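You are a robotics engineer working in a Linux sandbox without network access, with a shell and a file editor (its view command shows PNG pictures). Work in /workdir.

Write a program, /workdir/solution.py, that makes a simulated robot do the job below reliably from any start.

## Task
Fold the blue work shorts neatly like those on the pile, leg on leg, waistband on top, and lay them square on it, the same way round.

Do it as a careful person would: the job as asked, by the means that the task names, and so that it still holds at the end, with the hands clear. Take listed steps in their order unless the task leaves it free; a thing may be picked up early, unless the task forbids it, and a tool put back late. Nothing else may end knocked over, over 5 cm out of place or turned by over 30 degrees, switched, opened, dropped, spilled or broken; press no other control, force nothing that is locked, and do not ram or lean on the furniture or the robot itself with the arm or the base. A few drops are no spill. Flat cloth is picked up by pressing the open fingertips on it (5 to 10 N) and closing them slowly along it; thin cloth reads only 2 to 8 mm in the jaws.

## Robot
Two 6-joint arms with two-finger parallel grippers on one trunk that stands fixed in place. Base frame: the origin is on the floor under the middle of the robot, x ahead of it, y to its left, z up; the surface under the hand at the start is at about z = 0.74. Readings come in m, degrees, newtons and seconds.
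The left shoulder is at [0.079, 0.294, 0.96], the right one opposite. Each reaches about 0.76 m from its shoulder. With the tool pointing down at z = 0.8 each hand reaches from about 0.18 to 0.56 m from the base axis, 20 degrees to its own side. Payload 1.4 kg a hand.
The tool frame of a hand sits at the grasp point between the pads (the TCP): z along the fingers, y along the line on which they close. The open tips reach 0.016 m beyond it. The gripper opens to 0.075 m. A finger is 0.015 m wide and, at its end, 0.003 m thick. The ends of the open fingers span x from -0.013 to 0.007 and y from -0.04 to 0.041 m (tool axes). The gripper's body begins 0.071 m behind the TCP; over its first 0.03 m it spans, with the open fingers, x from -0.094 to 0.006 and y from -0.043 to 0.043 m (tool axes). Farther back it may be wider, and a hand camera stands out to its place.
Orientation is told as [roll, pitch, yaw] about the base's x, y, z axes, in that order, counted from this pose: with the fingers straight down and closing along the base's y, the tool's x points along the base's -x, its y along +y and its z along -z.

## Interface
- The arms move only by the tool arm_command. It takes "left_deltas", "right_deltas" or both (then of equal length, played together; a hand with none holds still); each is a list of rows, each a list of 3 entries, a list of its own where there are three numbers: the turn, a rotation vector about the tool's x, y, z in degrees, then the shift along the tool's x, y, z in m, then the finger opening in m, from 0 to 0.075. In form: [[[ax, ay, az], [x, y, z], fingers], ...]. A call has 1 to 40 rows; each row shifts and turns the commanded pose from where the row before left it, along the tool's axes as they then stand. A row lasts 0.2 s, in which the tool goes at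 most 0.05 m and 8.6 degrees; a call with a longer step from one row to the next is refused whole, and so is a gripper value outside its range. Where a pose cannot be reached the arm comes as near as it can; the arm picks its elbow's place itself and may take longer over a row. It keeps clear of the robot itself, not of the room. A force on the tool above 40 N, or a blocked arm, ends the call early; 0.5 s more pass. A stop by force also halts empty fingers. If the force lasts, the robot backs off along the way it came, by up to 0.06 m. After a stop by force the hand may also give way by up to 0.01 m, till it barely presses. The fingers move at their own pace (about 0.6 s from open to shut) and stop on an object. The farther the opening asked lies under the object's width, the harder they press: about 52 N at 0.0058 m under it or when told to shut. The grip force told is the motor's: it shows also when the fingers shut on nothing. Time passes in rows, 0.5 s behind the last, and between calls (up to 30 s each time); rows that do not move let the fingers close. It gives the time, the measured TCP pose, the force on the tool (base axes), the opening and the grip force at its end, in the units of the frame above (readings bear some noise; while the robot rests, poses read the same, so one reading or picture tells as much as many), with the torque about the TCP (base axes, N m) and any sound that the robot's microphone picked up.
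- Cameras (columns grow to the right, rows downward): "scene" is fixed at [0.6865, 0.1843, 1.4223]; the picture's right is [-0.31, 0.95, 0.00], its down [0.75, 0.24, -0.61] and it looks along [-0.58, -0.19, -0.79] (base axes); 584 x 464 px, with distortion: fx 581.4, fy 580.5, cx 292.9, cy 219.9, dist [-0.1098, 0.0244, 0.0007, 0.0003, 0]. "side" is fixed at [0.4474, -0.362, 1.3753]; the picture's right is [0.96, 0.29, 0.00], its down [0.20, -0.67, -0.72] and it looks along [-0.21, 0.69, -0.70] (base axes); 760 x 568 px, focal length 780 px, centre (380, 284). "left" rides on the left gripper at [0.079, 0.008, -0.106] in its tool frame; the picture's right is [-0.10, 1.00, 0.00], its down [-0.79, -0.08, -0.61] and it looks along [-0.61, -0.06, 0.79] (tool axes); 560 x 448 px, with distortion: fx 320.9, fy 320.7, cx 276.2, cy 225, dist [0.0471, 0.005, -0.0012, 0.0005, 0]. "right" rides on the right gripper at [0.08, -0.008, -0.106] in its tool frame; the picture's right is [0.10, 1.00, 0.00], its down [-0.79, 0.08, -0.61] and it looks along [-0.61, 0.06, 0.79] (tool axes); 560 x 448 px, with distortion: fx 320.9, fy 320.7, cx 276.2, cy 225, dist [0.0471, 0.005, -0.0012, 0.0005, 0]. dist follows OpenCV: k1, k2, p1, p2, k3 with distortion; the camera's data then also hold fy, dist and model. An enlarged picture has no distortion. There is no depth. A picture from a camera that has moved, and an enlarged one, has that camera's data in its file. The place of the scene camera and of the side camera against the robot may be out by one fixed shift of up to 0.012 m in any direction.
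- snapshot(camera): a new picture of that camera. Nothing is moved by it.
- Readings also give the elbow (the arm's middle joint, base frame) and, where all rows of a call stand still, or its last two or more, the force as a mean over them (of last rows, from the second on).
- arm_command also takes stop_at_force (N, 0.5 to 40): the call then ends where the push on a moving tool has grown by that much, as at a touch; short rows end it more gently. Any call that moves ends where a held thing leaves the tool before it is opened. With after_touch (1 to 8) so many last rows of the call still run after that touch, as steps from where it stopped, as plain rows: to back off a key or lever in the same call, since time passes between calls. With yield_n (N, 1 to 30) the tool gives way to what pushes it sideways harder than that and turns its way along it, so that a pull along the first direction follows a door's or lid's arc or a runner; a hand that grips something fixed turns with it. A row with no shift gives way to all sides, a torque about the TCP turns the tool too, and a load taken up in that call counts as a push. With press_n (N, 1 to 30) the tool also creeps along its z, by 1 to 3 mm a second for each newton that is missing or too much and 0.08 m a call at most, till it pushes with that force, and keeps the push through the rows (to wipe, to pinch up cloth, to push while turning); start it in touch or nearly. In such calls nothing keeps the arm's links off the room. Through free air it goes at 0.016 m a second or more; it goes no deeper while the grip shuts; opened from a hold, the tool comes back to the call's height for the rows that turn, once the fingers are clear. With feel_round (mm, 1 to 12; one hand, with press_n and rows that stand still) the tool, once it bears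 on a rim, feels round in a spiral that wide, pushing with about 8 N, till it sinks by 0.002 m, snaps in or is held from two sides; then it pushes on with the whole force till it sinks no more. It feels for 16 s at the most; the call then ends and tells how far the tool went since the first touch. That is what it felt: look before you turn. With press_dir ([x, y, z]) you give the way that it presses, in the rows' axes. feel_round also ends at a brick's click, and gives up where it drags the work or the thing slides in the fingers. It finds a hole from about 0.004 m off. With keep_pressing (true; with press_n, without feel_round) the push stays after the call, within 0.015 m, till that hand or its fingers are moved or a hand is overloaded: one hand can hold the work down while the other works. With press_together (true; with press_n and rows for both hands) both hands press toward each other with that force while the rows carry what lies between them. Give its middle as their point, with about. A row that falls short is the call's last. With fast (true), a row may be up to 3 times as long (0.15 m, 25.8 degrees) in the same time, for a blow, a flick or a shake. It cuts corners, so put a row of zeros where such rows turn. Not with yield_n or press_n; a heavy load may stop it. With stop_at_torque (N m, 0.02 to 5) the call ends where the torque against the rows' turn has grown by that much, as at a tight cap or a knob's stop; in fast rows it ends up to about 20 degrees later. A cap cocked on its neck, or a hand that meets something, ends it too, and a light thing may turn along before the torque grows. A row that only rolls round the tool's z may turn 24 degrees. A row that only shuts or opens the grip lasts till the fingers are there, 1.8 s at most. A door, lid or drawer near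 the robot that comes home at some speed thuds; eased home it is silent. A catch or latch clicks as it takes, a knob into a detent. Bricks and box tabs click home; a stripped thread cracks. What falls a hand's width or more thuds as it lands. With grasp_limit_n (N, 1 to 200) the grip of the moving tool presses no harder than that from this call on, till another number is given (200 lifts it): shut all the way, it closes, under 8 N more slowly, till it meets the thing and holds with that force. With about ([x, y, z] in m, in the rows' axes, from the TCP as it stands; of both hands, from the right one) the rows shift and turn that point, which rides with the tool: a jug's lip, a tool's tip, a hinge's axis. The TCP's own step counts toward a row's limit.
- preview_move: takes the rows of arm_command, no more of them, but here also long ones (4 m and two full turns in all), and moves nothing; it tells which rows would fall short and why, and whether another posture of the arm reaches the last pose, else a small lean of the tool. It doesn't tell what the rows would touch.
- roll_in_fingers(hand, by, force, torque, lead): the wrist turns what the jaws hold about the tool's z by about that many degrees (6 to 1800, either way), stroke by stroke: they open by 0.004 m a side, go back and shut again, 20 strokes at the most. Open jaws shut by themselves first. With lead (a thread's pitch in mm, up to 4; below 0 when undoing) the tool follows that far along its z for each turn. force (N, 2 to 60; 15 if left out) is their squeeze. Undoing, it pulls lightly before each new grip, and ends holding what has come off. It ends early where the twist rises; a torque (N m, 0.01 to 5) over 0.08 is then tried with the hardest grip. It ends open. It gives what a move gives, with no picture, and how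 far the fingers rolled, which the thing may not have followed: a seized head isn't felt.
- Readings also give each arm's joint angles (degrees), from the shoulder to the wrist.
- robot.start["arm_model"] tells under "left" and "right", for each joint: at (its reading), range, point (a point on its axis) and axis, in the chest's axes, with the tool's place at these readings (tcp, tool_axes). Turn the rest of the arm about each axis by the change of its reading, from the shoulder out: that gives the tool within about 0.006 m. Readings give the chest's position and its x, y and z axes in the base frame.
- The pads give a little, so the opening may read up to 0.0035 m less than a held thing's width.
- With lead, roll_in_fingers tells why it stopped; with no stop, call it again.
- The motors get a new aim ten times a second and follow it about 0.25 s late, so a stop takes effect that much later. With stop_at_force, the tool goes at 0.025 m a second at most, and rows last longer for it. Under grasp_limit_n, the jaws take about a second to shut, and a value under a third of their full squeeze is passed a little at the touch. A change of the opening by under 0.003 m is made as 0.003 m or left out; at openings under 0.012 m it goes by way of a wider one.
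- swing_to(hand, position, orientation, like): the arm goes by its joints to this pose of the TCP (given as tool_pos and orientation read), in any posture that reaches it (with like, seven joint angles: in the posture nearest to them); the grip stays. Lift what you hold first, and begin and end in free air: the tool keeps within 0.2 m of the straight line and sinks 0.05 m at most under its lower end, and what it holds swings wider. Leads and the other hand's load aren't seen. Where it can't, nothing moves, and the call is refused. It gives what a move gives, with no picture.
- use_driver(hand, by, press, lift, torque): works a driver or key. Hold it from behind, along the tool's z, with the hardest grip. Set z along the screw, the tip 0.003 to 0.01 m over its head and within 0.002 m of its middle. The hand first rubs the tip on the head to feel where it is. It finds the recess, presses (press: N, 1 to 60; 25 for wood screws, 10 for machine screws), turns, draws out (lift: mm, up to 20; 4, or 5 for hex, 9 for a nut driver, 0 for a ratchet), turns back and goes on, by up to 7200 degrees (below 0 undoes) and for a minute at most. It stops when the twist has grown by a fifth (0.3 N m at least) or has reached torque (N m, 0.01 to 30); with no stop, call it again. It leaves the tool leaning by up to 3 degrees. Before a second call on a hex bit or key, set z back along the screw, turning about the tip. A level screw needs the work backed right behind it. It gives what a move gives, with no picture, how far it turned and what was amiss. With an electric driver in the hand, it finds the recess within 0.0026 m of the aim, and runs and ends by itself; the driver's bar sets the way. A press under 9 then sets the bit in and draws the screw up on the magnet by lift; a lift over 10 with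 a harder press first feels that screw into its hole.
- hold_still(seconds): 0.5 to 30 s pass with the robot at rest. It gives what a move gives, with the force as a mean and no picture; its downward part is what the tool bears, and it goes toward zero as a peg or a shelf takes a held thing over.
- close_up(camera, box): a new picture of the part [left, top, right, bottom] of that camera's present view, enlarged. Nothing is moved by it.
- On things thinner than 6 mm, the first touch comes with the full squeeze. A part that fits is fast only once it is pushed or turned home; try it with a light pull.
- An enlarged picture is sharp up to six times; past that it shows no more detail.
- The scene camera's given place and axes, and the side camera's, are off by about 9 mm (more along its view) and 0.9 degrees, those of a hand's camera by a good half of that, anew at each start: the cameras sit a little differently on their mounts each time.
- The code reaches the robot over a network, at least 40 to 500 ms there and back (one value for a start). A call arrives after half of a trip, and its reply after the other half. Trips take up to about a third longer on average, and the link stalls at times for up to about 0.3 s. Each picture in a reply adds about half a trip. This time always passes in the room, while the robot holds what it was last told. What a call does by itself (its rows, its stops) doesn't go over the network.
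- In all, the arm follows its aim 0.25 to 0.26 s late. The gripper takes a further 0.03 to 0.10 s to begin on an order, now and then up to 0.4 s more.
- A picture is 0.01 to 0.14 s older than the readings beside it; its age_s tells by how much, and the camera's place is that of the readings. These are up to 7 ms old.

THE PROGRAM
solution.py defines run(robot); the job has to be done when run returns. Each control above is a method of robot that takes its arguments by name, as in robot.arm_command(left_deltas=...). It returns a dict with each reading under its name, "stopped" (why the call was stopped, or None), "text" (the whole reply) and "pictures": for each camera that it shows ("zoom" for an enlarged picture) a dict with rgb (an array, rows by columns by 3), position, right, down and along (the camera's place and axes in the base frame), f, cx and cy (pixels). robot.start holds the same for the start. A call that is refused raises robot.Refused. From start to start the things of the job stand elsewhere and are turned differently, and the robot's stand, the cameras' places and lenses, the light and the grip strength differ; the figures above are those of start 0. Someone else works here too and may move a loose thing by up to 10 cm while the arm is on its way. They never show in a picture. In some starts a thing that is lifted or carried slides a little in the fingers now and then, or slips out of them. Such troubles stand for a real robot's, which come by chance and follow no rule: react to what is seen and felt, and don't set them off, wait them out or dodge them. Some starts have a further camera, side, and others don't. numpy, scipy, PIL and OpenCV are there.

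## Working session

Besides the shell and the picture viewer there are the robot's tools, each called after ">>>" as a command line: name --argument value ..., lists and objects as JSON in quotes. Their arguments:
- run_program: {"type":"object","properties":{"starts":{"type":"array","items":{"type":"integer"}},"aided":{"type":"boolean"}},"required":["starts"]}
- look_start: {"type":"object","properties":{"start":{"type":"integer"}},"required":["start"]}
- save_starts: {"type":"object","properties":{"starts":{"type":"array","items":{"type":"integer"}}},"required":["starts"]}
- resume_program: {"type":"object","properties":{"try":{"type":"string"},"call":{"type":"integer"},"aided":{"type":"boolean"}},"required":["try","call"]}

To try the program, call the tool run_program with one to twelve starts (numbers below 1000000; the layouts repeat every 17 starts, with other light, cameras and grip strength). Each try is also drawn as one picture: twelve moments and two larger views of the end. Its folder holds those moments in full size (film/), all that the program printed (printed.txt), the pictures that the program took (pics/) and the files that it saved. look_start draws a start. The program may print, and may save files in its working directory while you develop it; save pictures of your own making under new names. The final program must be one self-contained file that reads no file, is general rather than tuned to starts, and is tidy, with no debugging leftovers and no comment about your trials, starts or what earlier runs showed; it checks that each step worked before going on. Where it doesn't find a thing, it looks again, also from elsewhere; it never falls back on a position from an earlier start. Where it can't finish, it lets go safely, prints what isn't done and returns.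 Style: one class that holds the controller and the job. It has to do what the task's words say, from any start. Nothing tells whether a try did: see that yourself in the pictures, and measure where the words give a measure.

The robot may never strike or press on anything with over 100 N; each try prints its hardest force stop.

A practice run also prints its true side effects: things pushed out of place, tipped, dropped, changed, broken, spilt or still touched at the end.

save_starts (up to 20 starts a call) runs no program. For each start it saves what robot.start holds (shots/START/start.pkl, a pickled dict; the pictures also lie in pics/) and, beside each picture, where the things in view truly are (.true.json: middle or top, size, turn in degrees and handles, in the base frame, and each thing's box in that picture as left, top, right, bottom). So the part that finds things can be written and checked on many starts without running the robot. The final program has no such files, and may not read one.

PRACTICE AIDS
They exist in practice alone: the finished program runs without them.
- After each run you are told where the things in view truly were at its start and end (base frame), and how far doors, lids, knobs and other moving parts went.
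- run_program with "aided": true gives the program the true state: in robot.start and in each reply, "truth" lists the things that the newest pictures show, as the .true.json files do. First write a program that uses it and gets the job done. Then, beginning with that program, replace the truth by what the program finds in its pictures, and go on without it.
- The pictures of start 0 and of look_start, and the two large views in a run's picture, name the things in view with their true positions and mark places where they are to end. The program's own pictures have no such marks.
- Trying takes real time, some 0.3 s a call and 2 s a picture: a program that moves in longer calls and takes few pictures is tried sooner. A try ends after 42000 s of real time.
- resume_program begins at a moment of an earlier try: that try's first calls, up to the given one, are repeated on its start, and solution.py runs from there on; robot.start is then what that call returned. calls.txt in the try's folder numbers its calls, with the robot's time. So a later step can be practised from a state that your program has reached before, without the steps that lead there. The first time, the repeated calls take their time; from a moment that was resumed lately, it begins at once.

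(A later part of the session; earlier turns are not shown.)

```bash
cd /workdir; sed -n 1,420p solution.py
```

```text
"""Fold the work shorts leg on leg, then across, and lay them square on the pile.

A hand's state is [x, y, z of the fingertips, yaw, lean across the jaws, lean along them].
A pose on the table is [x, y, heading]. Lengths are in m, angles in degrees.
"""
from types import SimpleNamespace

import cv2
import numpy as np
from scipy.linalg import block_diag
from scipy.optimize import least_squares
from scipy.spatial import cKDTree
from scipy.spatial.transform import Rotation as Rot

HANDS = ("left", "right")
LEFT, RIGHT = 0, 1
BOTH = (LEFT, RIGHT)
FIXED = ("scene", "side")
OPEN = 0.075
REACH = 0.772  # of the fingertips from the shoulder
TABLE = 0.742  # top of one layer of cloth on the table
PILE_TOP = 0.772
# Heights at which a camera sees a thing's outline: on the near side, and on the far side.
HALVED_EDGES = (0.743, 0.748)
PILE_EDGES = (0.744, 0.767)
CLOTH_TINT = np.array([-0.217, -0.037, 0.253])  # its log red, green and blue in white light

# Outlines, clockwise: along from the hems to the waistband, and to the left of the centre seam.
HALF = np.array([
    [0.19, 0], [0.186, 0.009], [0.168, 0.017], [0, 0.0355], [0, 0.317], [0.168, 0.303],
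    [0.19, 0.288], [0.225, 0.286], [0.265, 0.277], [0.325, 0.259], [0.365, 0.243],
    [0.405, 0.223], [0.443, 0.199], [0.48, 0.199], [0.48, 0]])
SPREAD = np.r_[HALF, HALF[-2:0:-1] * [1, -1]]
HALVED = HALF[::-1] * [1, -1]
CROSS = 0.211  # where the second fold runs
WAIST = np.array([0.43, 0.172])  # where the left hand takes the waist's edge
# A folded pair, from the corner where its two folds meet.
FOLDED = np.array([
    [0, 0], [0.278, 0], [0.278, -0.199], [0.241, -0.199], [0.202, -0.224], [0.202, -0.317],
    [0.034, -0.303], [0.012, -0.288], [0, -0.287]])

# States of both hands from which the table is first looked at.
SURVEY = np.array([
    [[0.31, 0.28, 0.93, 34, -27, -15], [0.34, -0.27, 1.04, 100, -28, 5]],
    [[0.28, 0.02, 0.96, 45, -19, 6], [0.37, -0.44, 0.93, 49, 14, 34]],
    [[0.30, 0.02, 0.92, -94, 19, 0], [0.30, -0.42, 1.0, -60, 0, 12]],
    [[0.32, 0.45, 0.95, -32, -12, 20], [0.32, 0.0, 0.93, -48, 15, 10]],
    [[0.43, 0.37, 1.0, -78, 8, 24], [0.37, -0.38, 0.98, 49, 10, 30]]])
# The way of a held edge over the centre seam: across and up, in shares of its distance from it.
ARC = np.array([[0.62, 0.62], [0.35, 0.86], [0.03, 1], [-0.17, 0.88], [-0.45, 0.66],
                [-0.74, 0.43], [-0.92, 0.23], [-0.99, 0.07]])
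# Smoothing strokes on the halved shorts: where the other hand holds, from, to, and jaw opening.
STROKES = (([0.22, -0.035], [0.33, -0.125], [0.33, -0.3], OPEN),
           ([0.22, -0.035], [0.2, -0.155], [0.2, -0.33], OPEN),
           ([0.11, -0.09], [0.075, -0.225], [0.02, -0.35], 0.045))
# The way of the held cross fold down to the pile: the length that still hangs, how far the
# pair has still to be drawn, and the share of the slant at which it is laid.
LAY = np.array([[0.295, 0.068, 1], [0.245, 0.068, 1], [0.19, 0.068, 1], [0.13, 0.068, 1],
                [0.078, 0.062, 0.7], [0.042, 0.058, 0.35], [0.02, 0.055, 0]])

# The robot's shape, as balls [x, y, z, radius] on upper arm, forearm, wrist and hand.
DOWN = np.diag([-1.0, 1.0, -1.0])
TIPS = np.array([-0.003, 0, 0.016])
SHOULDERS = np.array([[0.06, 0.3, 0.96], [0.06, -0.3, 0.96]])
ARM_BALLS = np.array([
    [0, 0, 0.255, 0.055], [-0.007, 0, 0.157, 0.052], [-0.049, 0, 0.03, 0.081],
    [-0.034, 0, 0.125, 0.036], [-0.014, 0, 0.192, 0.037], [0, 0, 0.253, 0.052],
    [-0.066, 0, 0.074, 0.037], [0.025, 0, 0.076, 0.025]])
HAND_BALLS = np.array([
    [-0.045, 0, -0.155, 0.034], [-0.043, 0, -0.198, 0.031], [-0.084, 0.051, -0.062, 0.014],
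    [-0.084, -0.051, -0.062, 0.014], [-0.015, 0.035, -0.09, 0.016], [-0.015, -0.035, -0.09, 0.016],
    [0.097, 0, -0.12, 0.008], [0.048, 0, -0.125, 0.01], [0.08, 0, -0.108, 0.02],
    [-0.05, 0, -0.06, 0.015], [0, 0.04, -0.012, 0.01], [0, -0.04, -0.012, 0.01]])
BALLS = np.r_[ARM_BALLS, HAND_BALLS]
BALL_LINK = np.array([0, 0, 1, 1, 1, 1, 2, 2] + [3] * len(HAND_BALLS))
MARGIN = 0.02

# Spread of the errors that the survey measures.
JOINT_SIGMA = np.radians([0.7, 0.7, 0.7, 3.5, 3.5, 3.5])
SHIFT_SIGMA = 0.005
MOUNT_SIGMA = np.radians(0.6)
FIXED_SIGMA = np.array([0.012, 0.012, 0.012, 0.007, 0.007, 0.007])
UNKNOWNS = 36  # twelve for each arm and six for each fixed camera


class Upset(RuntimeError):
    """Something has slipped or been moved, so that a fold has to be begun again."""


def unit(angle):
    return np.array([np.cos(np.radians(angle)), np.sin(np.radians(angle))])


def heading(vector):
    return np.degrees(np.arctan2(vector[..., 1], vector[..., 0]))


def place(pose, points):
    """Points of a thing that lies at pose, in base coordinates."""
    return np.asarray(points, float) @ [unit(pose[2]), unit(pose[2] + 90)] + pose[:2]


def local(pose, points):
    """The inverse of place."""
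    return (np.asarray(points)[..., :2] - pose[:2]) @ np.c_[unit(pose[2]), unit(pose[2] + 90)]


def half_width(along):
    return np.interp(along, *HALF[4:-1].T)


def trace(outline, step=0.004):
    """Evenly spaced points on an outline, and their outward normals."""
    points, normals = [], []
    for a, b in zip(outline, np.roll(outline, -1, 0)):
        length = np.linalg.norm(b - a)
        n = int(np.ceil(length / step))
        points.append(a + np.outer((np.arange(n) + 0.5) / n, b - a))
        normals.append(np.tile([a[1] - b[1], b[0] - a[0]], (n, 1)) / length)
    return np.concatenate(points), np.concatenate(normals)


def raised(states, height):
    return states + height * np.array([0, 0, 1, 0, 0, 0])


def rotation(vectors):
    return Rot.from_rotvec(vectors.reshape(-1, 3)).as_matrix().reshape(vectors.shape + (3,))


def tool_axes(states):
    angles = states[..., 3:].reshape(-1, 3) * [1, 1, -1]
    axes = Rot.from_euler("ZXY", angles, degrees=True).as_matrix() @ DOWN
    return axes.reshape(states.shape[:-1] + (3, 3))


def state_of(tips, axes):
    return np.r_[tips, Rot.from_matrix(axes @ DOWN).as_euler("ZXY", degrees=True) * [1, 1, -1]]


def box_distance(offsets, half_sizes):
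    outside = np.abs(offsets) - half_sizes
    return np.linalg.norm(np.maximum(outside, 0), axis=-1) + np.minimum(outside.max(-1), 0)


def linkage(hand, tips, axes):
    """Inverse kinematics: origins and axes of the links, and the room left in each joint."""
    upper, fore, neck = 0.264, 0.2522, 0.074
    up = np.array([0, 0, 1.0])
    tcp = tips - axes @ TIPS
    wrist = tcp - axes @ [0.0434, 0, 0.1665] - SHOULDERS[hand]
    azimuth = np.arctan2(wrist[..., 1], wrist[..., 0])
    out = np.stack([np.cos(azimuth), np.sin(azimuth), 0 * azimuth], -1)
    side = np.cross(up, out)
    fingers = axes[..., 2]
    pitch = np.arctan2((fingers * out).sum(-1), fingers[..., 2]) % (2 * np.pi)
    far = (wrist * out).sum(-1) - 0.02 - neck * np.sin(pitch)
    high = wrist[..., 2] - neck * np.cos(pitch)
    span = np.hypot(far, high)
    bend = np.arccos(np.clip((span ** 2 - upper ** 2 - fore ** 2) / (2 * upper * fore), -1, 1))
    lift = np.arctan2(far, high) - np.arctan2(fore * np.sin(bend), upper + fore * np.cos(bend))
    origins, frames = [SHOULDERS[hand] + 0.02 * out], []
    for angle, length in ((lift, upper), (lift + bend, fore), (pitch, neck)):
        along = np.sin(angle)[..., None] * out + np.cos(angle)[..., None] * up
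        frames.append(np.stack([np.cross(side, along), side, along], -1))
        origins.append(origins[-1] + length * along)
    elbow = np.degrees(bend) + 13.77
    nod = np.degrees(pitch - lift) - elbow
    sway = np.degrees(np.arcsin(np.clip((fingers * side).sum(-1), -1, 1)))
    roll = heading(np.einsum("...i,...ij->...j", frames[2][..., 0], axes))
    room = np.stack([125 - np.abs(np.degrees(azimuth)), np.degrees(lift) + 70, 170 - elbow,
                     89 - np.abs(nod), 87 - np.abs(sway), 120 - np.abs(roll)], -1)
    return SimpleNamespace(
        origins=np.stack(origins[:3] + [tcp], -2), frames=np.stack(frames + [axes], -3),
        pivots=np.stack([SHOULDERS[hand] + 0 * out] + origins + origins[3:], -2),
        hinges=np.stack([up + 0 * out, side, side, side, frames[2][..., 0], fingers], -2),
        room=np.concatenate([0.003 * room, 0.523 - span[..., None]], -1))


def jacobian(hand, tips, axes):
    """Turn and shift of the fingertips for each radian of each joint."""
    arm = linkage(hand, tips, axes)
    shift = np.cross(arm.hinges, tips[..., None, :] - arm.pivots)
    return np.concatenate([arm.hinges, shift], -1).swapaxes(-1, -2)


def trunk_distance(centres):
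    """Distance from the robot's platform and from the feet of its arms."""
    platform = box_distance(centres - [-0.2, 0, 0.834], [0.362, 0.427, 0.04])
    foot = np.abs(centres - [0.06, 0, 0.92]) - [0, 0.3, 0.06]
    foot[..., 2] = np.maximum(foot[..., 2], 0)
    return np.minimum(platform, np.linalg.norm(foot, axis=-1) - 0.065)


def project(view, points):
    """Pixels at which a camera sees these points; far outside where it can't see them."""
    seen = (points - view.centre) @ view.axes.T
    flat = seen[:, :2] / np.maximum(seen[:, 2:], 1e-3)
    x, y = flat.T
    r2 = x * x + y * y
    k1, k2, p1, p2, k3 = view.distortion
    bent = flat * (1 + r2 * (k1 + r2 * (k2 + r2 * k3)))[:, None]
    bent += np.c_[2 * p1 * x * y + p2 * (r2 + 2 * x * x), p1 * (r2 + 2 * y * y) + 2 * p2 * x * y]
    pixels = bent * np.diag(view.lens)[:2] + view.lens[:2, 2]
    pixels[(seen[:, 2] < 0.01) | (r2 > 2.5)] = -1e4
    return pixels


def rays_at(view, pixels):
    """Directions, in the camera's axes, of these pixels."""
    if not len(pixels):
        return np.zeros((0, 3))
    flat = cv2.undistortPoints(pixels.reshape(-1, 1, 2), view.lens, view.distortion)[:, 0]
    return np.c_[flat, np.ones(len(flat))]


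def look_up(mask, pixels):
    column, row = np.round(pixels).astype(int).T
    inside = (column >= 0) & (row >= 0) & (column < mask.shape[1]) & (row < mask.shape[0])
    return inside & mask[np.clip(row, 0, mask.shape[0] - 1), np.clip(column, 0, mask.shape[1] - 1)]


def make_view(picture):
    """A picture with its camera."""
    return SimpleNamespace(
        image=cv2.GaussianBlur(picture["rgb"].astype(np.float32), (0, 0), 0.9),
        lens=np.array([[picture["f"], 0, picture["cx"]],
                       [0, picture.get("fy", picture["f"]), picture["cy"]], [0, 0, 1.0]]),
        distortion=np.array(picture.get("dist", np.zeros(5)), float),
        axes=np.array([picture["right"], picture["down"], picture["along"]]),
        centre=np.array(picture["position"], float))


def white_balance(views):
    """Gains that take out a camera's colour cast, judged by the blue cloth in its views."""
    tints = []
    for view in views:
        colours = view.image[::2, ::2].reshape(-1, 3)
        colours = np.log(colours[np.abs(colours.max(1) - 143) < 107] + 4)
        order = np.argsort(colours[:, 0] - colours[:, 2])
        if len(order) > 5000:
            bluest = colours[order[len(order) // 25:len(order) // 7]]
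            tints.append(np.median(bluest - bluest.mean(1, keepdims=True), axis=0))
    tints.sort(key=lambda tint: tint[2] - tint[0])
    return np.exp(CLOTH_TINT - tints[-2]) if len(tints) > 1 else np.ones(3)


def read_view(view, gains):
    """Add to a view where it shows blue cloth and bare table, and the edges between them."""
    red, green, blue = np.moveaxis(view.image * gains, 2, 0)
    glare = view.image[..., 0] > 230
    blueness = np.where(glare, -0.2, (blue - red) / (blue + red + 10))
    view.cloth = (blueness > 0.085) & (green < 0.93 * blue)
    view.wood = (blueness < -0.1) & (red > green) & ~glare
    if view.wood.any():
        view.wood &= red > 0.42 * np.percentile(red[view.wood], 70)
    view.wood |= glare & (blue < 0.85 * red)
    solid = (blueness > 0) & (cv2.dilate(view.cloth.astype(np.uint8), np.ones((5, 5))) > 0)
    solid = cv2.morphologyEx(solid.astype(np.uint8), cv2.MORPH_OPEN, np.ones((3, 3)))
    rim = solid > cv2.erode(solid, cv2.getStructuringElement(cv2.MORPH_CROSS, (3, 3)))
    slope_y, slope_x = np.gradient(cv2.GaussianBlur(solid.astype(np.float32), (0, 0), 2.5))
    normals = -np.c_[slope_x[rim], slope_y[rim]]
    normals /= np.linalg.norm(normals, axis=1, keepdims=True) + 1e-9
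    pixels = np.argwhere(rim)[:, ::-1] + 0.5 * normals
    clean = np.any([look_up(view.wood | glare, pixels + far * normals) for far in (4, 7)], axis=0)
    clean &= look_up(view.cloth, pixels - 5 * normals)
    pixels, normals = pixels[clean][::3], normals[clean][::3]
    view.edges = rays_at(view, pixels)
    view.beside = rays_at(view, pixels + np.c_[normals[:, 1], -normals[:, 0]])
    return view


def votes_at(views, points):
    """1 where the views show these points on cloth, -1 on bare table, 0 where they can't tell."""
    votes = np.zeros(len(points), np.float32)
    for view in views:
        pixels = project(view, points)
        votes += look_up(view.cloth, pixels).astype(int) - look_up(view.wood, pixels)
    return np.sign(votes)


def nudged(view, error):
    """The view with its camera turned about its pivot by error[:3] and shifted by error[3:]."""
    turn = rotation(error[:3])
    centre = view.pivot + turn @ (view.centre - view.pivot) + error[3:]
    changes = dict(axes=view.axes @ turn.T, centre=centre, pivot=view.pivot + error[3:])
    return SimpleNamespace(**{**vars(view), **changes})


def on_level(view, rays, height):
    """Where rays meet a level, and how deep in the view that is."""
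    rays = rays @ view.axes
    depth = (height - view.centre[2]) / np.minimum(rays[:, 2], -0.05)
    return view.centre[:2] + rays[:, :2] * depth[:, None], depth


def search(views, outline, height, headings, leftmost=0.7):
    """The pose at which an outline best covers cloth that has bare table around it."""
    cell = 0.008
    xs, ys = np.arange(0, 1, cell), np.arange(-1.1, leftmost + 0.08, cell)
    grid = np.stack(np.meshgrid(xs, ys, [height], indexing="ij"), -1).reshape(-1, 3)
    votes = votes_at(views, grid).reshape(len(xs), len(ys))
    found = []
    for angle in headings:
        corners = place([0, 0, angle], outline)
        origin = corners.min(0) - 5 * cell
        corners = np.round((corners - origin) / cell).astype(np.int32)
        shape = cv2.fillPoly(np.zeros(corners.max(0) + 6, np.float32), [corners[:, ::-1]], 1)
        shape = 3 * shape - 2 * cv2.dilate(shape, np.ones((9, 9)))
        scores = cv2.matchTemplate(votes, shape, cv2.TM_CCORR)
        i, j = np.unravel_index(scores.argmax(), scores.shape)
        found.append((scores[i, j], xs[i] - origin[0], ys[j] - origin[1], angle))
    return np.array(max(found)[1:])


def fit(views, outline, pose, heights=(TABLE, TABLE), part=None, doubt=(0.05, 10), learn=False):
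    """Match an outline, or a part of it, with the edges in the views.

    heights are those of the edges that face a camera and of those that face away. With learn,
    the errors of arms and cameras are found too. The result has the pose, these errors, the
    share of the outline that was seen, and the share that lies on bare table instead of cloth.
    """
    points, normals = trace(outline)
    if part is not None:
        keep = part(points)
        points, normals = points[keep], normals[keep]
    tree = cKDTree(np.c_[points, 0.06 * normals])
    spread = np.array([doubt[0], doubt[0], doubt[1]])
    shared = 3 + UNKNOWNS * learn
    x = np.zeros(shared + 6 * len(views))
    steps = np.r_[1e-4, 1e-4, 0.01, np.full(6, 1e-4)]

    def lay(view, rays, height, change):
        ground, depth = on_level(nudged(view, change[3:]), rays, height)
        return local(pose + change[:3], ground), depth

    gates = np.array([0.06, 0.04, 0.025, 0.015, 0.01, 0.007])
    for gate in np.repeat(gates[gates <= max(1.3 * doubt[0], 0.025)], 2):
        hessian, gradient, matched, settled = np.eye(len(x)), x.copy(), [np.ones((1, 2))], []
        for i, view in enumerate(views):
            basis = np.zeros((9, len(x)))
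            basis[:3, :3] = np.diag(spread)
            basis[3:, 3:shared] = view.errors[:, :shared - 3]
            basis[3:, shared + 6 * i:shared + 6 * i + 6] = np.diag(view.noise)
            change = basis @ x
            settled.append(nudged(view, change[3:]))
            edges, depth = lay(view, view.edges, heights[0], change)
            tangent = lay(view, view.beside, heights[0], change)[0] - edges
            outward = tangent[:, ::-1] * [1, -1]
            outward /= np.linalg.norm(outward, axis=1, keepdims=True) + 1e-12
            sight = edges - local(pose + change[:3], view.centre)
            height = np.where((outward * sight).sum(1) < 0, *heights)
            edges = lay(view, view.edges, height, change)[0]
            near = tree.query(np.c_[edges, 0.06 * outward])[1]
            good = np.linalg.norm(edges - points[near], axis=1) < gate + 0.002
            good &= ((outward * normals[near]).sum(1) > 0.5) & (depth < 1.2)
            near, depth = near[good], depth[good]
            laid = [lay(view, view.edges[good], height[good], change + step)[0]
                    for step in np.r_[[np.zeros(9)], np.diag(steps)]]
            gaps = ((np.array(laid) - points[near]) * normals[near]).sum(-1)
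            slope = (gaps[1:] - gaps[0]).T / steps @ basis
            weight = 150 * depth / view.lens[0, 0] / (0.0015 + 0.003 * depth) ** 2
            weight /= 1 + (3 * gaps[0] / gate) ** 2
            hessian += slope.T @ (slope * weight[:, None])
            gradient += slope.T @ (weight * gaps[0])
            matched.append(edges[good])
        x -= np.linalg.solve(hessian, gradient)
    pose = pose + spread * x[:3]
    seen = (cKDTree(np.concatenate(matched)).query(points)[0] < 0.008).mean()
    inner = np.c_[place(pose, points - 0.023 * normals), np.full(len(points), heights[1])]
    bare = (votes_at(settled, inner) < 0).mean()
    return SimpleNamespace(pose=pose, errors=x[3:shared], seen=seen, bare=bare)


def without(view, points):
    """The view without the edges whose rays pass near these points."""
    rays = view.edges @ view.axes
    rays /= np.linalg.norm(rays, axis=1, keepdims=True)
    passing = np.linalg.norm(np.cross(rays[:, None], points - view.centre), axis=-1)
    keep = passing.min(1, initial=1) > 0.045
    view.edges, view.beside = view.edges[keep], view.beside[keep]
    return view


def overhang(view, pose):
    """How far cloth sticks out beyond a folded pair at pose: far, left, near and right."""
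    edges = local(pose, on_level(view, view.edges, PILE_TOP + 0.008)[0])
    beyond = np.c_[edges - FOLDED.max(0), FOLDED.min(0) - edges]
    beyond = np.sort(beyond[beyond.max(1) < 0.12], axis=0)
    return beyond[-4] if len(beyond) > 30 else np.full(4, np.nan)


class ShortsFolder:
    def __init__(self, robot):
        self.robot = robot
        self.last = robot.start
        self.grip = [OPEN, OPEN]
        self.bias = np.zeros(UNKNOWNS)
        self.anchor = [jacobian(hand, *self.reading(hand))[3:] for hand in BOTH]
        self.mount = np.zeros((2, 3))
        self.cameras = [camera for camera in HANDS + FIXED if camera in robot.start["pictures"]]
        self.gains = {}
        self.pile = None
        self.rest = self.now()  # where the hands can put down what they hold

    # Where the hands are, as read and in truth.

    def reading(self, hand):
        name = HANDS[hand]
        axes = Rot.from_euler("xyz", self.last[name + "_orientation"], degrees=True).as_matrix()
        return self.last[name + "_tool_pos"] + axes @ DOWN @ TIPS, axes @ DOWN

    def arm_errors(self, hand, tips, axes):
        """How each unknown turns the hand about its fingertips and shifts them."""
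        joints = jacobian(hand, tips, axes)
        joints[..., 3:, :] -= self.anchor[hand]
        errors = np.zeros(joints.shape[:-1] + (UNKNOWNS,))
        errors[..., 12 * hand:12 * hand + 6] = joints * JOINT_SIGMA
        errors[..., 3:, 12 * hand + 6:12 * hand + 9] = SHIFT_SIGMA * np.eye(3)
        return errors
```

```bash
cd /workdir; sed -n 420,780p solution.py
```

```text
        return errors

    def now(self):
        """The true states of both hands."""
        states = []
        for hand in BOTH:
            tips, axes = self.reading(hand)
            error = self.arm_errors(hand, tips, axes) @ self.bias
            states.append(state_of(tips + error[3:], rotation(error[:3]) @ axes))
        return np.array(states)

    def as_read(self, hand, states, rounds=4):
        """The fingertips and axes that the robot reads when the hand is truly in these states."""
        true_tips, true_axes = states[..., :3], tool_axes(states)
        tips, axes = true_tips, true_axes
        for _ in range(rounds):
            error = self.arm_errors(hand, tips, axes) @ self.bias
            tips, axes = true_tips - error[..., 3:], rotation(-error[..., :3]) @ true_axes
        return tips, axes

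    def holds(self, hand):
        return self.grip[hand] == 0 and self.last[HANDS[hand] + "_grip_width"] > 0.0008

    # Planning.

    def clearances(self, states, headroom):
        """What is left to the joints' limits, the robot itself, the table and the pile."""
        gaps, arms = [], []
        for hand in BOTH:
            own = states[..., hand, :]
            arm = linkage(hand, *self.as_read(hand, own, rounds=2))
            centres = arm.origins[..., BALL_LINK, :] + np.einsum(
                "...kij,kj->...ki", arm.frames[..., BALL_LINK, :, :], BALLS[:, :3])
            true = own[..., None, :3] + (HAND_BALLS[:, :3] - TIPS) @ tool_axes(own).swapaxes(-1, -2)
            body, radii = true[..., :-2, :], HAND_BALLS[:-2, 3]
            nearest = [trunk_distance(centres[..., 6:, :]) - BALLS[6:, 3] + 0.003,
                       trunk_distance(true) - HAND_BALLS[:, 3] + 0.012,
                       body[..., 2] - radii - TABLE - headroom + MARGIN]
            if self.pile is not None:
                offsets = np.concatenate([local(self.pile, body), body[..., 2:] - PILE_TOP], -1)
                middle, half_sizes = [0.139, -0.158, -0.1], [0.139, 0.158, 0.1]
                nearest.append(box_distance(offsets - middle, half_sizes) - radii + 0.005)
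            gaps += [arm.room] + [gap.min(-1, keepdims=True) for gap in nearest]
            arms.append(centres)
        apart = np.linalg.norm(arms[0][..., None, :] - arms[1][..., None, :, :], axis=-1)
        gaps.append((apart - BALLS[:, 3, None] - BALLS[:, 3]).min(-1) - 0.006)
        return np.concatenate(gaps, -1)

    def plan(self, wanted, weights, smooth=0.0, tie=None, headroom=0.015):
        """The clear path nearest to the wanted one, both as [step, hand, state].

        weights are the costs of a centimetre or a degree of deviation, smooth those of a change
        in the deviation from step to step, and tie gives further terms to be kept near zero.
        """
        wanted = np.array(wanted, float)
        n = len(wanted)
        scale = np.array([0.01, 0.01, 0.01, 1, 1, 1])
        change = np.kron(np.diff(np.eye(n), axis=0), np.eye(12))
        change *= np.broadcast_to(smooth, (n - 1, 2, 6)).reshape(-1, 1)
        stiffness = change.T @ change + np.diag(np.broadcast_to(weights, wanted.shape).ravel() ** 2)
        probes = 0.05 * np.tile(np.eye(13, 12, -1), n)

        def path(deviation):
            return wanted + deviation.reshape(deviation.shape[:-1] + wanted.shape) * scale

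        def faults(deviation, gain):
            terms = gain * np.maximum(MARGIN - self.clearances(path(deviation), headroom), 0)
            return terms if tie is None else np.concatenate([terms, tie(path(deviation))], -1)

        def cost(deviation, gain):
            return deviation @ stiffness @ deviation + (faults(deviation, gain) ** 2).sum()

        def descend(x, gain):
            damping, least = 0.3, cost(x, gain)
            for _ in range(30):
                terms = faults(x + probes, gain)
                slope = (terms[1:] - terms[0]).transpose(1, 2, 0) / 0.05
                hessian = stiffness + block_diag(*(slope.transpose(0, 2, 1) @ slope))
                gradient = stiffness @ x + np.einsum("imk,im->ik", slope, terms[0]).ravel()
                gained = 0
                for _ in range(8):
                    trial = x - np.linalg.solve(hessian + damping * np.eye(len(x)), gradient)
                    gained = least - cost(trial, gain)
                    if gained > 0:
                        x, least, damping = trial, least - gained, damping / 3
                        break
                    damping *= 4
                if gained <= 2e-3 * least:
                    break
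            return x

        found = []
        for lean in (0, -15, 15):
            x = np.tile([0, 0, 0, 0, 0, lean], 2 * n)
            for gain in (6e2, 2e3, 8e3):
                x = descend(x, gain)
            found.append((self.clearances(path(x), headroom).min(), lean, path(x)))
            if found[-1][0] > MARGIN / 2:
                break
        return max(found)[-1]

    def plan_hands(self, hands, wanted, weights, headroom=0.015):
        """The states in which these hands are as near to wanted as they can be; others stay."""
        moving = np.isin(BOTH, hands)[:, None]
        wanted = np.where(moving, wanted, self.now())
        return self.plan([wanted], np.where(moving, weights, 300), headroom=headroom)[0]

    # Moving.

    def send(self, rows, openings, hands, **options):
        """One call of arm_command. Tells whether all of its rows were played."""
        for hand in hands:
            tips, axes = self.reading(hand)
            tcp, deltas = tips - axes @ TIPS, []
            for tips, turned, opening in zip(*self.as_read(hand, rows[:, hand]), openings):
                turn = Rot.from_matrix(axes.T @ turned).as_rotvec(degrees=True)
                shift = axes.T @ (tips - turned @ TIPS - tcp)
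                deltas.append([turn.tolist(), shift.tolist(), float(opening[hand])])
                tcp, axes = tips - turned @ TIPS, turned
            options[HANDS[hand] + "_deltas"] = deltas
            self.grip[hand] = openings[-1][hand]
        self.last = self.robot.arm_command(**options)
        return not self.last["stopped"] and "out of reach" not in self.last["text"]

    def play(self, path, hands=BOTH, speed=0.04, opening=None, settle=0, **options):
        """Go through the states of a path. After a stop that met nothing, go on to the rest."""
        path, hands = np.array(path), list(hands)
        openings = self.grip.copy() if opening is None else [opening] * 2
        stops = 0
        while True:
            rows, ahead, here = [], [], self.now()
            for i, there in enumerate(path):
                far = np.linalg.norm(there[hands, :3] - here[hands, :3], axis=1).max()
                turn = tool_axes(here[hands]).swapaxes(1, 2) @ tool_axes(there[hands])
                angle = np.degrees(Rot.from_matrix(turn).magnitude().max())
                n = int(max(far / speed, angle / 7)) + 1
                rows += list(np.linspace(here, there, n + 1)[1:])
                ahead += [i] * n
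                here = there
            rows = np.array(rows + [here] * settle)[:40]
            complete = self.send(rows, [openings] * len(rows), hands, **options)
            if complete and len(ahead) <= 40:
                return
            stops += not complete
            if stops > 3 or "force" in (self.last["stopped"] or ""):
                raise RuntimeError("an arm was stopped on its way")
            off = np.abs((rows - self.now())[:len(ahead), hands] * [1, 1, 1, 0.002, 0.002, 0.002])
            reached = ahead[min(off.sum((1, 2)).argmin() + 1, len(ahead) - 1)]
            path = path[min(reached + (stops > 1), len(path) - 1):]

    def make_good(self, states, hands=BOTH):
        """Make up for what the arms' sag and friction have left of the way to states."""
        for _ in range(2):
            if np.abs(self.now() - states)[list(hands), :3].max() > 0.005:
                self.play([states], hands, settle=1)

    def travel(self, goal, hands=BOTH, opening=None, height=0.84):
        """Go to goal through free air, not lower than height on the way."""
        start = self.now()
        moving = np.isin(BOTH, hands)
        share = np.clip(np.linspace(-0.125, 1.125, 9), 0, 1)[:, None, None] * moving[:, None]
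        wanted = start + (np.array(goal) - start) * share
        wanted[1:-1, moving, 2] = np.maximum(wanted[1:-1, moving, 2], height)
        weights = np.tile([0.5, 0.5, 2, 0.2, 0.2, 0.2], (9, 2, 1))
        weights[[1, -2], :, :2] = 3
        weights[[0, -1]] = weights[:, ~moving] = 300
        path = self.plan(wanted, weights, [1, 1, 1, 0.4, 0.4, 0.4])
        self.play(path[1:], hands, 0.044, opening, settle=1)

    def press(self, hand, force, rows=None, openings=None):
        """Play rows with one hand while it pushes straight down."""
        rows = np.array([self.now()] * 3) if rows is None else rows
        openings = [self.grip[hand]] * len(rows) if openings is None else openings
        down = -tool_axes(self.now()[hand])[2]
        return self.send(rows, np.c_[openings, openings], [hand], press_n=force,
                         press_dir=down.tolist())

    def touch(self, hand, states, force):
        """Bring the fingertips down on the cloth at states, until they sink no more."""
        self.play([raised(states, 0.008)], [hand], 0.025, settle=1)
        for _ in range(4):
            before = self.now()[hand, 2]
            self.press(hand, force)
            height = self.now()[hand, 2]
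            if before - height < 0.003 or height < states[hand, 2] - 0.003 < before - 0.006:
                return

    def gather(self, hand, force, fixed_finger=0):
        """Shut the jaws slowly along the cloth. The left (1) or right (-1) finger may stay put."""
        for _ in range(3):
            width, states = self.last[HANDS[hand] + "_grip_width"], self.now()
            openings = np.r_[np.arange(width - 0.005, 0.011, -0.005), 0]
            rows = np.array([states] * len(openings))
            travel = np.maximum(width - np.maximum(openings, 0.006), 0) / 2 * fixed_finger
            rows[:, hand, :2] += np.outer(travel, unit(states[hand, 3] + 90))
            rows[1:-1:2, hand, :2] += 0.0004 * unit(states[hand, 3])
            if self.press(hand, force, rows, openings):
                break
        self.rest[hand] = self.now()[hand]
        return self.holds(hand)

    def slide(self, hand, states, shift, force=4):
        """Press the fingertips on the cloth at states, and drag it along by shift."""
        self.travel(raised(states, 0.03), [hand], 0.04, max(0.83, states[hand, 2] + 0.06))
        self.touch(hand, states, force)
        goal = self.now()
        goal[hand, :2] += shift
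        goal = self.plan_hands([hand], goal, [8, 8, 300, 0.3, 100, 0.3], 0.03)
        self.press(hand, force, np.linspace(self.now(), goal, int(np.hypot(*shift) / 0.012) + 2))
        self.play([goal], [hand], settle=1)
        self.rise([hand], 0.12)

    def rise(self, hands, height=0.06):
        path = raised(self.now(), height * np.outer([0.3, 1], np.isin(BOTH, hands))[..., None])
        weights = np.where(np.isin(BOTH, hands)[:, None], [1, 1, 5, 0.3, 0.3, 0.3], 300)
        self.play(self.plan(path, weights), hands, 0.03)

    def let_go(self, hands, opening=0.06):
        self.play([self.now()], hands, opening=opening, settle=1)
        self.rise(hands, 0.07)

    def put_down(self):
        """Put down what the hands hold, let go of it, and take them clear."""
        holding = [hand for hand in BOTH if self.holds(hand)]
        if holding:
            goal = self.plan_hands(holding, raised(self.rest, 0.012), [8, 8, 8, 0.3, 0.3, 0.3])
            self.travel(goal, holding, height=0.8)
        self.let_go(BOTH)
        self.travel(SURVEY[-1], opening=OPEN, height=0.9)

    # Seeing.

    def view(self, camera, picture):
        """A picture as a view from where its camera truly is, as far as that is known."""
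        view = make_view(picture)
        view.camera = camera
        if camera in HANDS:
            hand = HANDS.index(camera)
            view.pivot, view.tool = self.reading(hand)
            view.centre = view.centre + view.tool @ self.mount[hand]
            view.errors = self.arm_errors(hand, view.pivot, view.tool)
            view.errors[:3, 12 * hand + 9:12 * hand + 12] = MOUNT_SIGMA * view.tool
            view.noise = np.array([0.005, 0.005, 0.005, 0.002, 0.002, 0.002])
        else:
            view.pivot = view.centre
            view.errors = FIXED_SIGMA[:, None] * np.eye(6, UNKNOWNS, 24 + 6 * FIXED.index(camera))
            view.noise = np.array([0.002, 0.002, 0.002, 0.001, 0.001, 0.001])
        return nudged(view, view.errors @ self.bias)

    def snap(self, cameras):
        return [self.view(c, self.robot.snapshot(camera=c)["pictures"][c]) for c in cameras]

    def look(self, *cameras):
        return [read_view(view, self.gains[view.camera])
                for view in self.snap(cameras or self.cameras)]

    def mount_shift(self, views):
        """How far a hand's camera sits from its told place, judged by the open fingertips."""
        view = views[0]
        corners = np.array([[0.007, side * (OPEN / 2 + 0.0028), 0.016] for side in (-1, 1)])
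        corners = view.pivot + (corners - TIPS) @ view.tool.T
        # Only the fingers are dark in all the pictures.
        bright = np.sort([each.image.max(2) for each in views], axis=0)[-2]
        found = []
        for left, top in np.round(project(view, corners)).astype(int) - 60:
            patch = bright[top:top + 120, left:left + 120]
            dark = patch < (np.percentile(patch, 1) + np.percentile(patch[:20], 15)) / 2
            dark = cv2.morphologyEx(dark.astype(np.uint8), cv2.MORPH_OPEN, np.ones((3, 3)))
            count, labels, stats, _ = cv2.connectedComponentsWithStats(dark)
            if count < 2:
                return np.zeros(3)
            rows, columns = np.nonzero(labels == 1 + stats[1:, cv2.CC_STAT_AREA].argmax())
            found.append([left + columns[rows < rows.min() + 3].mean(), top + rows.min()])
        result = least_squares(lambda d: (project(view, corners - view.tool @ d) - found).ravel(),
                               np.zeros(3), x_scale=0.001)
        return result.x if result.cost < 15 and np.linalg.norm(result.x) < 0.03 else np.zeros(3)

    def find(self, outline, pose, part=None, heights=(TABLE, TABLE), least_seen=0.3):
        """Where a thing lies now. If it isn't near pose, look for it from other places."""
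        views = self.look()
        found = fit(views, outline, pose, heights, part)
        for states in SURVEY[::-1]:
            if found.seen > least_seen and found.bare < 0.12:
                return found.pose
            free = [hand for hand in BOTH if not self.holds(hand)]
            self.travel(self.plan_hands(free, states, [1, 1, 1, 0.2, 0.2, 0.2]), free, height=0.9)
            views = views[-4:] + self.look()
            guess = search(views, outline, heights[1], pose[2] + np.arange(-30, 31, 5))
            found = max((fit(views, outline, start, heights, part) for start in (pose, guess)),
                        key=lambda result: result.seen - 2 * result.bare)
        raise RuntimeError("the shorts or the pile don't lie as they should")

    def look_at(self, hands, spots, yaws):
        """Take the hands' cameras to where they look down on these spots."""
        wanted = self.now()
        for hand, spot, yaw in zip(hands, spots, yaws):
            wanted[hand] = [*spot, 1.0, yaw, 0, -18]
        goal = self.plan_hands(hands, wanted, [0.6, 0.6, 1.5, 0.1, 0.2, 0.15])
        self.travel(goal, hands, OPEN, 0.87)

    def study(self, camera, views):
        """Learn a camera's colours and mount from its views; gives those worth keeping."""
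        self.gains[camera] = white_balance(views)
        views = [read_view(view, self.gains[camera]) for view in views]
        if camera in FIXED:
            return [max(views, key=lambda view: view.cloth.sum())]
        hand = HANDS.index(camera)
        self.mount[hand] = self.mount_shift(views)
        for view in views:
            view.centre = view.centre + view.tool @ self.mount[hand]
        return views

    def survey(self):
        """Find the shorts and the pile, and measure the errors of arms and cameras by them."""
        for _ in range(3):
            self.bias[:], self.mount[:], shots, views = 0, 0, [], []
            for states in SURVEY:
                self.travel(states, opening=OPEN, height=0.9)
                shots.append(self.snap(self.cameras))
            for camera, own in zip(self.cameras, zip(*shots)):
                views += self.study(camera, own)
            guess = search(views, SPREAD, TABLE, np.arange(-30, 31, 5))
            found = fit(views, SPREAD, guess, doubt=(0.08, 10), learn=True)
            if found.seen > 0.7 and found.bare < 0.1:
                self.bias = found.errors
                views = [nudged(view, view.errors @ self.bias) for view in views]
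                self.pile = self.find_pile(views, found.pose)
                return found.pose
        raise RuntimeError("no spread shorts were found")

    def find_pile(self, views, shorts):
        beside = place(shorts, SPREAD)[:, 1].min()
        guess = search(views, FOLDED, PILE_TOP, np.arange(-20, 21, 5), beside)
        return fit(views, FOLDED, guess, PILE_EDGES).pose

    # Taking hold.

    def aim(self, hand, pose, spot, yaw, opening, finger, lean=25):
        """The states for a pinch whose finger that stays put is as near to spot as it can be."""
        states = self.now()
        states[hand, 3] = pose[2] + yaw
        for _ in range(2):
            middle = place(pose, spot) - finger * opening / 2 * unit(states[hand, 3] + 90)
            states[hand] = [*middle, TABLE, pose[2] + yaw, 0, lean]
            states = self.plan_hands([hand], states, [8, 8, 300, 0.3, 100, 0.15], 0.035)
        return states

    def finger_spot(self, hand, states, pose, opening, finger):
        return local(pose, states[hand, :2] + finger * opening / 2 * unit(states[hand, 3] + 90))

    def take(self, hand, pose, part, spot, yaw, opening):
        """Pinch up the spread shorts with the right finger at spot; gives the spot it holds."""
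        for attempt in range(4):
            states = self.aim(hand, pose, spot, yaw, opening, -1)
            states[hand, 2] += 0.05
            self.travel(states, [hand], opening, 0.83)
            found = fit(self.look(), SPREAD, pose, part=part, doubt=(0.01, 2))
            if found.bare < 0.15:
                self.touch(hand, self.aim(hand, found.pose, spot, yaw, opening, -1), 7 + attempt)
                held = self.finger_spot(hand, self.now(), found.pose, opening, -1)
                if self.gather(hand, 7 + attempt, -1):
```

```bash
cd /workdir; sed -n 780,1092p solution.py
```

```text
                if self.gather(hand, 7 + attempt, -1):
                    return held
                self.play([self.now()], [hand], opening=opening)
                opening = min(opening + 0.01, OPEN)
            self.rise([hand], 0.12)
            pose = self.find(SPREAD, pose, part)
        raise RuntimeError("the " + HANDS[hand] + " hand gets no hold of the shorts")

    def draw_near(self, pose):
        """Slide shorts that lie far off toward the robot, until the left hand reaches the waist."""
        for _ in range(3):
            excess = np.linalg.norm(place(pose, WAIST) - SHOULDERS[LEFT, :2]) - 0.608
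            if excess < 0.018:
                return pose
            self.slide(RIGHT, self.aim(RIGHT, pose, [0.065, 0.085], 60, 0, 0), [-excess, 0])
            self.travel(SURVEY[-1], [RIGHT], OPEN, 0.88)
            pose = self.find(SPREAD, pose - [0.8 * excess, 0, 0])
        raise RuntimeError("the shorts can't be drawn into reach")

    def take_hem(self, pose):
        """The right hand takes the left leg's outer corner, after sliding it into reach."""
        def corner(points):
            return (points[:, 0] < 0.12) & (points[:, 1] > 0.22)

        spot, yaw, opening = np.array([0.065, 0.297]), 72, 0.06
        for _ in range(3):
            states = self.aim(RIGHT, pose, spot, yaw, opening, -1)
            short = spot[1] - self.finger_spot(RIGHT, states, pose, opening, -1)[1]
            if short < 0.015:
                break
            shift = (short + 0.03) * unit(pose[2] - 78)
            self.slide(RIGHT, states, shift)
            pose = self.find(SPREAD, pose + np.r_[0.8 * shift, 0], corner)
        return self.take(RIGHT, pose, corner, spot, yaw, opening)

    def take_waist(self, pose, hem):
        """The right hand makes room, and the left one takes the waist's edge."""
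        def waist(points):
            return (points[:, 0] > 0.3) & (points[:, 1] > -0.05)

        wanted = self.now()
        wanted[LEFT] = [*place(pose, WAIST), TABLE, pose[2] - 15, 0, 30]
        wanted[RIGHT, :3] = *place(pose, [hem[0] + 0.005, 0.21]), TABLE + 0.05
        goal = self.plan([wanted], [[8, 8, 300, 0.3, 100, 0.3], [3, 0.8, 3, 0.1, 0.2, 0.1]],
                         headroom=0.035)[0]
        self.rise([RIGHT], 0.02)
        self.play([goal], [RIGHT], 0.025)
        self.keep_hold([RIGHT])
        return self.take(LEFT, pose, waist, WAIST, -20, 0.045)

    def keep_hold(self, hands):
        if not all(self.holds(hand) for hand in hands):
            raise Upset("the cloth has slipped out of the fingers")

    # The first fold.

    def arc(self, base, held, start, short):
        """The path on which the hands take the held edge over to the other side of base."""
        share = np.linspace(0, 1, len(ARC))
        wanted = np.zeros((len(ARC), 2, 6))
        short = np.clip(1.4 * share - 0.1, 0, 1)[:, None, None] * short
        for hand, (along, across) in enumerate(held):
            spots = np.c_[along + 0 * share, across * ARC[:, 0]] + short[:, hand]
            wanted[:, hand, :2] = place(base, spots)
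            wanted[:, hand, 2] = TABLE + across * ARC[:, 1] - short[:, hand, 1] * ARC[:, 1]
            wanted[:, hand, 3] = start[hand, 3] + (base[2] - start[hand, 3]) * share
            wanted[:, hand, 4] = 30 * share
            wanted[:, hand, 5] = start[hand, 5] * (1 - share * (hand == RIGHT))
        weights = np.tile([2, 1.5, 2, 0.12, 0.1, 0.08], (len(ARC), 2, 1))
        weights[-2:] = [8, 8, 8, 0.2, 0.2, 0.08]
        return self.plan(wanted, weights, [1, 1, 1, 0.3, 0.3, 0.3])

    def find_base(self, base, doubt):
        """Where the right half lies while the hands hold up the left one."""
        seam = np.c_[place(base, [[0.48, 0], [0, 0.035]]), [TABLE, TABLE]]
        sheet = np.linspace(*np.linspace(seam, self.now()[:, :3], 7)[1:].swapaxes(0, 1), 12)
        views = [without(view, sheet.reshape(-1, 3)) for view in self.look()]
        return fit(views, SPREAD, base, part=lambda points: points[:, 1] < -0.01, doubt=doubt).pose

    def fold_leg_on_leg(self, pose):
        """Fold the left half over on the right one; gives the pose of the halved shorts."""
        nearest = max(0.2, pose[0] - 0.065)
        pose = self.draw_near(pose)
        hem = self.take_hem(pose)
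        # The fold and the pinches take up some cloth, so each hand ends this far off its mark.
        short = np.array([[0.012, 0.011], [-0.012, 0.025 + 0.0006 * self.now()[RIGHT, 5]]])
        held, start = np.array([self.take_waist(pose, hem), hem]), self.now()

        def stretch(base):
            return np.linalg.norm(place(base, held[LEFT] * [1, -1]) - SHOULDERS[LEFT, :2])

        goal = np.array([nearest, max(pose[1], 0.04 + 0.35 * pose[1]), 0])
        while stretch(goal) > 0.67 and goal[2] < 30:
            goal[2] += 1
        for _ in range(3):
            here, there = self.now(), self.arc(goal, held, start, short)[0]
            between = here + (there - here) * [0.15, 0.15, 0.55, 0.4, 0.4, 0.4]
            weights = np.array([300, 1, 300])[:, None, None] * [1, 1, 1, 0.2, 0.2, 0.2]
            self.play(self.plan([here, between, there], weights, 0.1)[1:], speed=0.03, settle=1)
            self.keep_hold(BOTH)
            base = self.find_base(goal - [0, 0.01, 0.2 * goal[2]], (0.03, 6))
            if stretch(base) < 0.7:
                break
            goal[2] += 6
        self.play(self.arc(base, held, start, short)[1:5], speed=0.03, settle=1)
        self.keep_hold(BOTH)
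        base = self.find_base(base, (0.015, 3))
        path = self.arc(base, held, start, short)
        self.rest = path[-1]
        self.play(path[5:], speed=0.025, settle=1)
        self.let_go(BOTH, 0.05)
        return self.find_halved(base)

    def find_halved(self, pose):
        spots = place(pose, [[0.33, 0.08], [0.05, -0.25]])
        self.look_at(BOTH, spots, [pose[2] - 70, pose[2]])
        return self.find(HALVED, pose, heights=HALVED_EDGES, least_seen=0.6)

    def smooth_edge(self, pose):
        """The left hand holds the cloth down while the right one strokes the top layer outward."""
        held = None
        for hold, start, end, opening in STROKES:
            hands = [RIGHT] if hold == held else BOTH
            if held and hold != held:
                self.rise([LEFT], 0.04)
            spots = place(pose, [hold, start])
            wanted = np.c_[spots, [[TABLE, pose[2] - 80, 0, 30], [TABLE, pose[2] - 90, 0, -10]]]
            weights = [[8, 8, 300, 0.2, 100, 0.2], [8, 2, 300, 0.3, 100, 0.15]]
            states = self.plan_hands(hands, wanted, weights, 0.035)
            self.travel(raised(states, 0.03), hands, opening, 0.8 if held else 0.84)
            for hand in hands:
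                self.touch(hand, states, (5, 2)[hand])
            held, stroke = hold, np.array([self.now()] * 5)
            way = place(pose, end) - stroke[0, RIGHT, :2]
            room = local(self.pile, stroke[0, RIGHT])[1] - 0.04
            way *= min(1, room / -(way @ unit(self.pile[2] + 90)))
            stroke[:, RIGHT, :2] += np.outer([0, 0.05, 0.35, 0.7, 1], way)
            stroke[:, RIGHT, 2] += 0.006
            stroke = self.plan(stroke, [[300] * 6, [8, 2, 300, 0.3, 100, 0.15]], 0.3)
            self.play(stroke, [RIGHT], 0.02)
            self.rise([RIGHT], 0.06)
        self.rise([LEFT], 0.06)
        return self.find_halved(pose)

    # The second fold.

    def take_across(self, pose):
        """Pinch up both layers at both ends of the second fold; gives the spots held."""
        for attempt in range(3):
            spots = place(pose, [[CROSS, -0.028], [CROSS, 0.022 - half_width(CROSS)]])
            wanted = np.c_[spots, [[TABLE + 0.003, pose[2] - 90, 0, lean] for lean in (35, 0)]]
            states = self.plan([wanted], [20, 20, 300, 1, 100, 0.2], headroom=0.035)[0]
            self.travel(raised(states, 0.04), opening=OPEN)
            if fit(self.look(), HALVED, pose, HALVED_EDGES, doubt=(0.005, 1)).bare < 0.15:
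                for hand in BOTH:
                    self.touch(hand, states, 7 + attempt)
                held = local(pose, self.now())
                if all(self.gather(hand, 7 + attempt) for hand in (RIGHT, LEFT)):
                    return held
                self.play([self.now()], opening=OPEN, settle=1)
                self.rise(BOTH)
            pose = self.find_halved(pose)
        raise RuntimeError("the hands get no hold of the halved shorts")

    def lay_states(self, pose, slant, held):
        """The states along LAY for a pair that is to lie at pose, drawn taut on the way.

        It is laid on a slant, its left edge first, which keeps the left hand within its reach.
        """
        slant = slant * LAY[:, 2]
        wanted = np.zeros((len(LAY), 2, 6))
        for hand, across in enumerate(held[:, 1]):
            hanging = LAY[:, 0] * unit(slant)[0] + (held[LEFT, 1] - across) * unit(slant)[1]
            spots = ((hanging - 0.045) * unit(slant)).T + np.outer(LAY[:, 1], [1, 0])
            # The thick left end of the fold bulges toward the robot, so it is laid farther off.
            spots += [(0.005, 0)[hand], across - 0.003]
            wanted[:, hand, :2] = place(pose, spots)
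            wanted[:, hand, 2] = PILE_TOP + hanging
            wanted[:, hand, 3] = pose[2] - 90 + slant
            wanted[:, hand, 4] = np.linspace(0, 35, len(LAY))
            wanted[:, hand, 5] = (35, 0)[hand] + slant
        return wanted

    def landing(self, held):
        """The pose nearest to the pile's, and the least slant, within the left hand's reach."""
        for tow in np.arange(0, 0.25, 0.01):
            pose = self.pile + np.r_[tow * unit(self.pile[2] + 61), 0]
            for slant in range(8, 44, 2):
                tips = self.lay_states(pose, slant, held)[:, LEFT, :3]
                if np.linalg.norm(tips - SHOULDERS[LEFT], axis=1).max() < REACH:
                    return pose, slant
        raise RuntimeError("the pile lies out of reach")

    def carry_path(self, lay, held):
        """Up from the table, over the pile, and down toward the robot, with the fold kept taut."""
        span = np.linalg.norm(held[LEFT] - held[RIGHT])

        def taut(states):
            line = states[..., RIGHT, :3] - states[..., LEFT, :3]
            slack = np.linalg.norm(line, axis=-1, keepdims=True) - span
            twist = states[..., 3] - heading(line)[..., None]
            return np.concatenate([3000 * slack, [0.2, 0.5] * twist], -1)

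        start = self.now()
        up = start + (lay[0] - start) * np.array([0, 0, 0.03, 0.12, 0.3, 0.55, 0.8])[:, None, None]
        up[..., 2] += np.array([0, 0.05, 0.13, 0.19, 0.22, 0.15, 0.07])[:, None]
        wanted = np.r_[up[1:], lay]
        weights = np.tile([0.4, 0.4, 3, 0, 0.12, 0.15], (len(wanted), 2, 1))
        weights[0, :, :3], weights[-len(lay):, :, :3] = 3, 10
        path = self.plan(wanted, weights, [1.5, 1.5, 3, 0.5, 0.5, 0.5], taut)
        return path[:len(up)], path[len(up):]

    def look_at_pile(self):
        self.look_at([RIGHT], [place(self.pile, [0.13, -0.06])], [self.pile[2] - 90])

    def fold_onto_pile(self, pose):
        """Lift the halved shorts by the second fold, and lay them on the pile legs first."""
        self.look_at_pile()
        self.pile = self.find(FOLDED, self.pile, heights=PILE_EDGES)
        held = self.take_across(pose)
        if fit(self.look(), FOLDED, self.pile, PILE_EDGES, doubt=(0.003, 0.5)).bare > 0.25:
            raise Upset("the pile has been moved")
        pose, slant = self.landing(held)
        carry, lay = self.carry_path(self.lay_states(pose, slant, held), held)
        for part in (carry[:2], carry[2:]):
            self.play(part, speed=0.035, settle=3)
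            self.keep_hold(BOTH)
        self.make_good(carry[-1])
        self.rest = lay[-1]
        self.play(lay[:3], speed=0.016)
        self.play(lay[3:], speed=0.016, settle=1)
        self.make_good(lay[-1])
        self.let_go([LEFT])
        self.tow(local(self.pile, pose))
        pinch = self.now()[RIGHT, :2]
        self.let_go([RIGHT])
        self.travel(self.plan_hands([LEFT], SURVEY[-1], 1), [LEFT], OPEN, 0.88)
        for spot in (pinch, place(self.pile, [0.025, -0.035])):
            self.pat(spot)

    def tow(self, offset):
        """The right hand draws the pair the rest of the way, across first to keep it square."""
        if offset[1] < 0.001:
            return
        # The cloth trails a little behind the hand.
        way = offset + np.minimum(0.007, 0.4 * offset)
        path = np.array([self.now()] * 2)
        path[:, RIGHT, :2] -= place([0, 0, self.pile[2]], [[0, way[1]], way])
        path = self.plan(path, [[300] * 6, [10, 10, 10, 0.2, 0.2, 0.2]])
        self.rest = path[-1]
        self.play(path, [RIGHT], 0.015, settle=1)
        self.make_good(path[-1], [RIGHT])

    def over_pile(self, spot, yaw):
        """The states in which the right fingertips are on the pair at spot."""
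        wanted = [*spot, PILE_TOP + 0.012, self.pile[2] + yaw, 0, 0]
        return self.plan_hands([RIGHT], wanted, [8, 8, 300, 0.3, 100, 0.3])

    def pat(self, spot):
        """Press down what a pinch or a fold has left standing."""
        states = self.over_pile(spot, -90)
        self.travel(raised(states, 0.04), [RIGHT], 0.015)
        self.touch(RIGHT, states, 6)
        self.rise([RIGHT], 0.08)

    def square_up(self):
        """See how far the pair sticks out over the pile, and slide its waistband into line."""
        for attempt in range(3):
            self.look_at_pile()
            beyond = overhang(self.look("right")[0], self.pile)
            if not beyond[1] > 0.014 or attempt == 2:
                break
            states = self.over_pile(place(self.pile, [0.235, -0.11]), 0)
            self.slide(RIGHT, states, min(1.5 * beyond[1], 0.04) * unit(self.pile[2] - 90), 3)
        if np.any(beyond > 0.025):
            raise RuntimeError(f"the shorts stick out {np.nanmax(beyond):.3f} m over the pile")

    # The job.

    def persist(self, fold, pose, find_again):
        """Make a fold. If that is upset, put the cloth back, find it and begin again."""
        for _ in range(2):
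            try:
                return fold(pose)
            except Upset:
                self.put_down()
                pose = find_again(pose)
        return fold(pose)

    def give_up(self):
        try:
            self.put_down()
        except (RuntimeError, self.robot.Refused):
            still = [[[0, 0, 0], [0, 0, 0], OPEN]]
            self.robot.arm_command(left_deltas=still, right_deltas=still)

    def run(self):
        task = "finding the shorts"
        try:
            pose = self.survey()
            task = "folding them leg on leg"
            pose = self.persist(self.fold_leg_on_leg, pose, lambda near: self.find(SPREAD, near))
            pose = self.smooth_edge(pose)
            task = "folding them across and laying them square on the pile"
            self.persist(self.fold_onto_pile, pose, self.find_halved)
            self.square_up()
        except (RuntimeError, ValueError, self.robot.Refused) as trouble:
            print(f"Not done, from this step on: {task} ({trouble}).")
            self.give_up()


def run(robot):
    ShortsFolder(robot).run()
```

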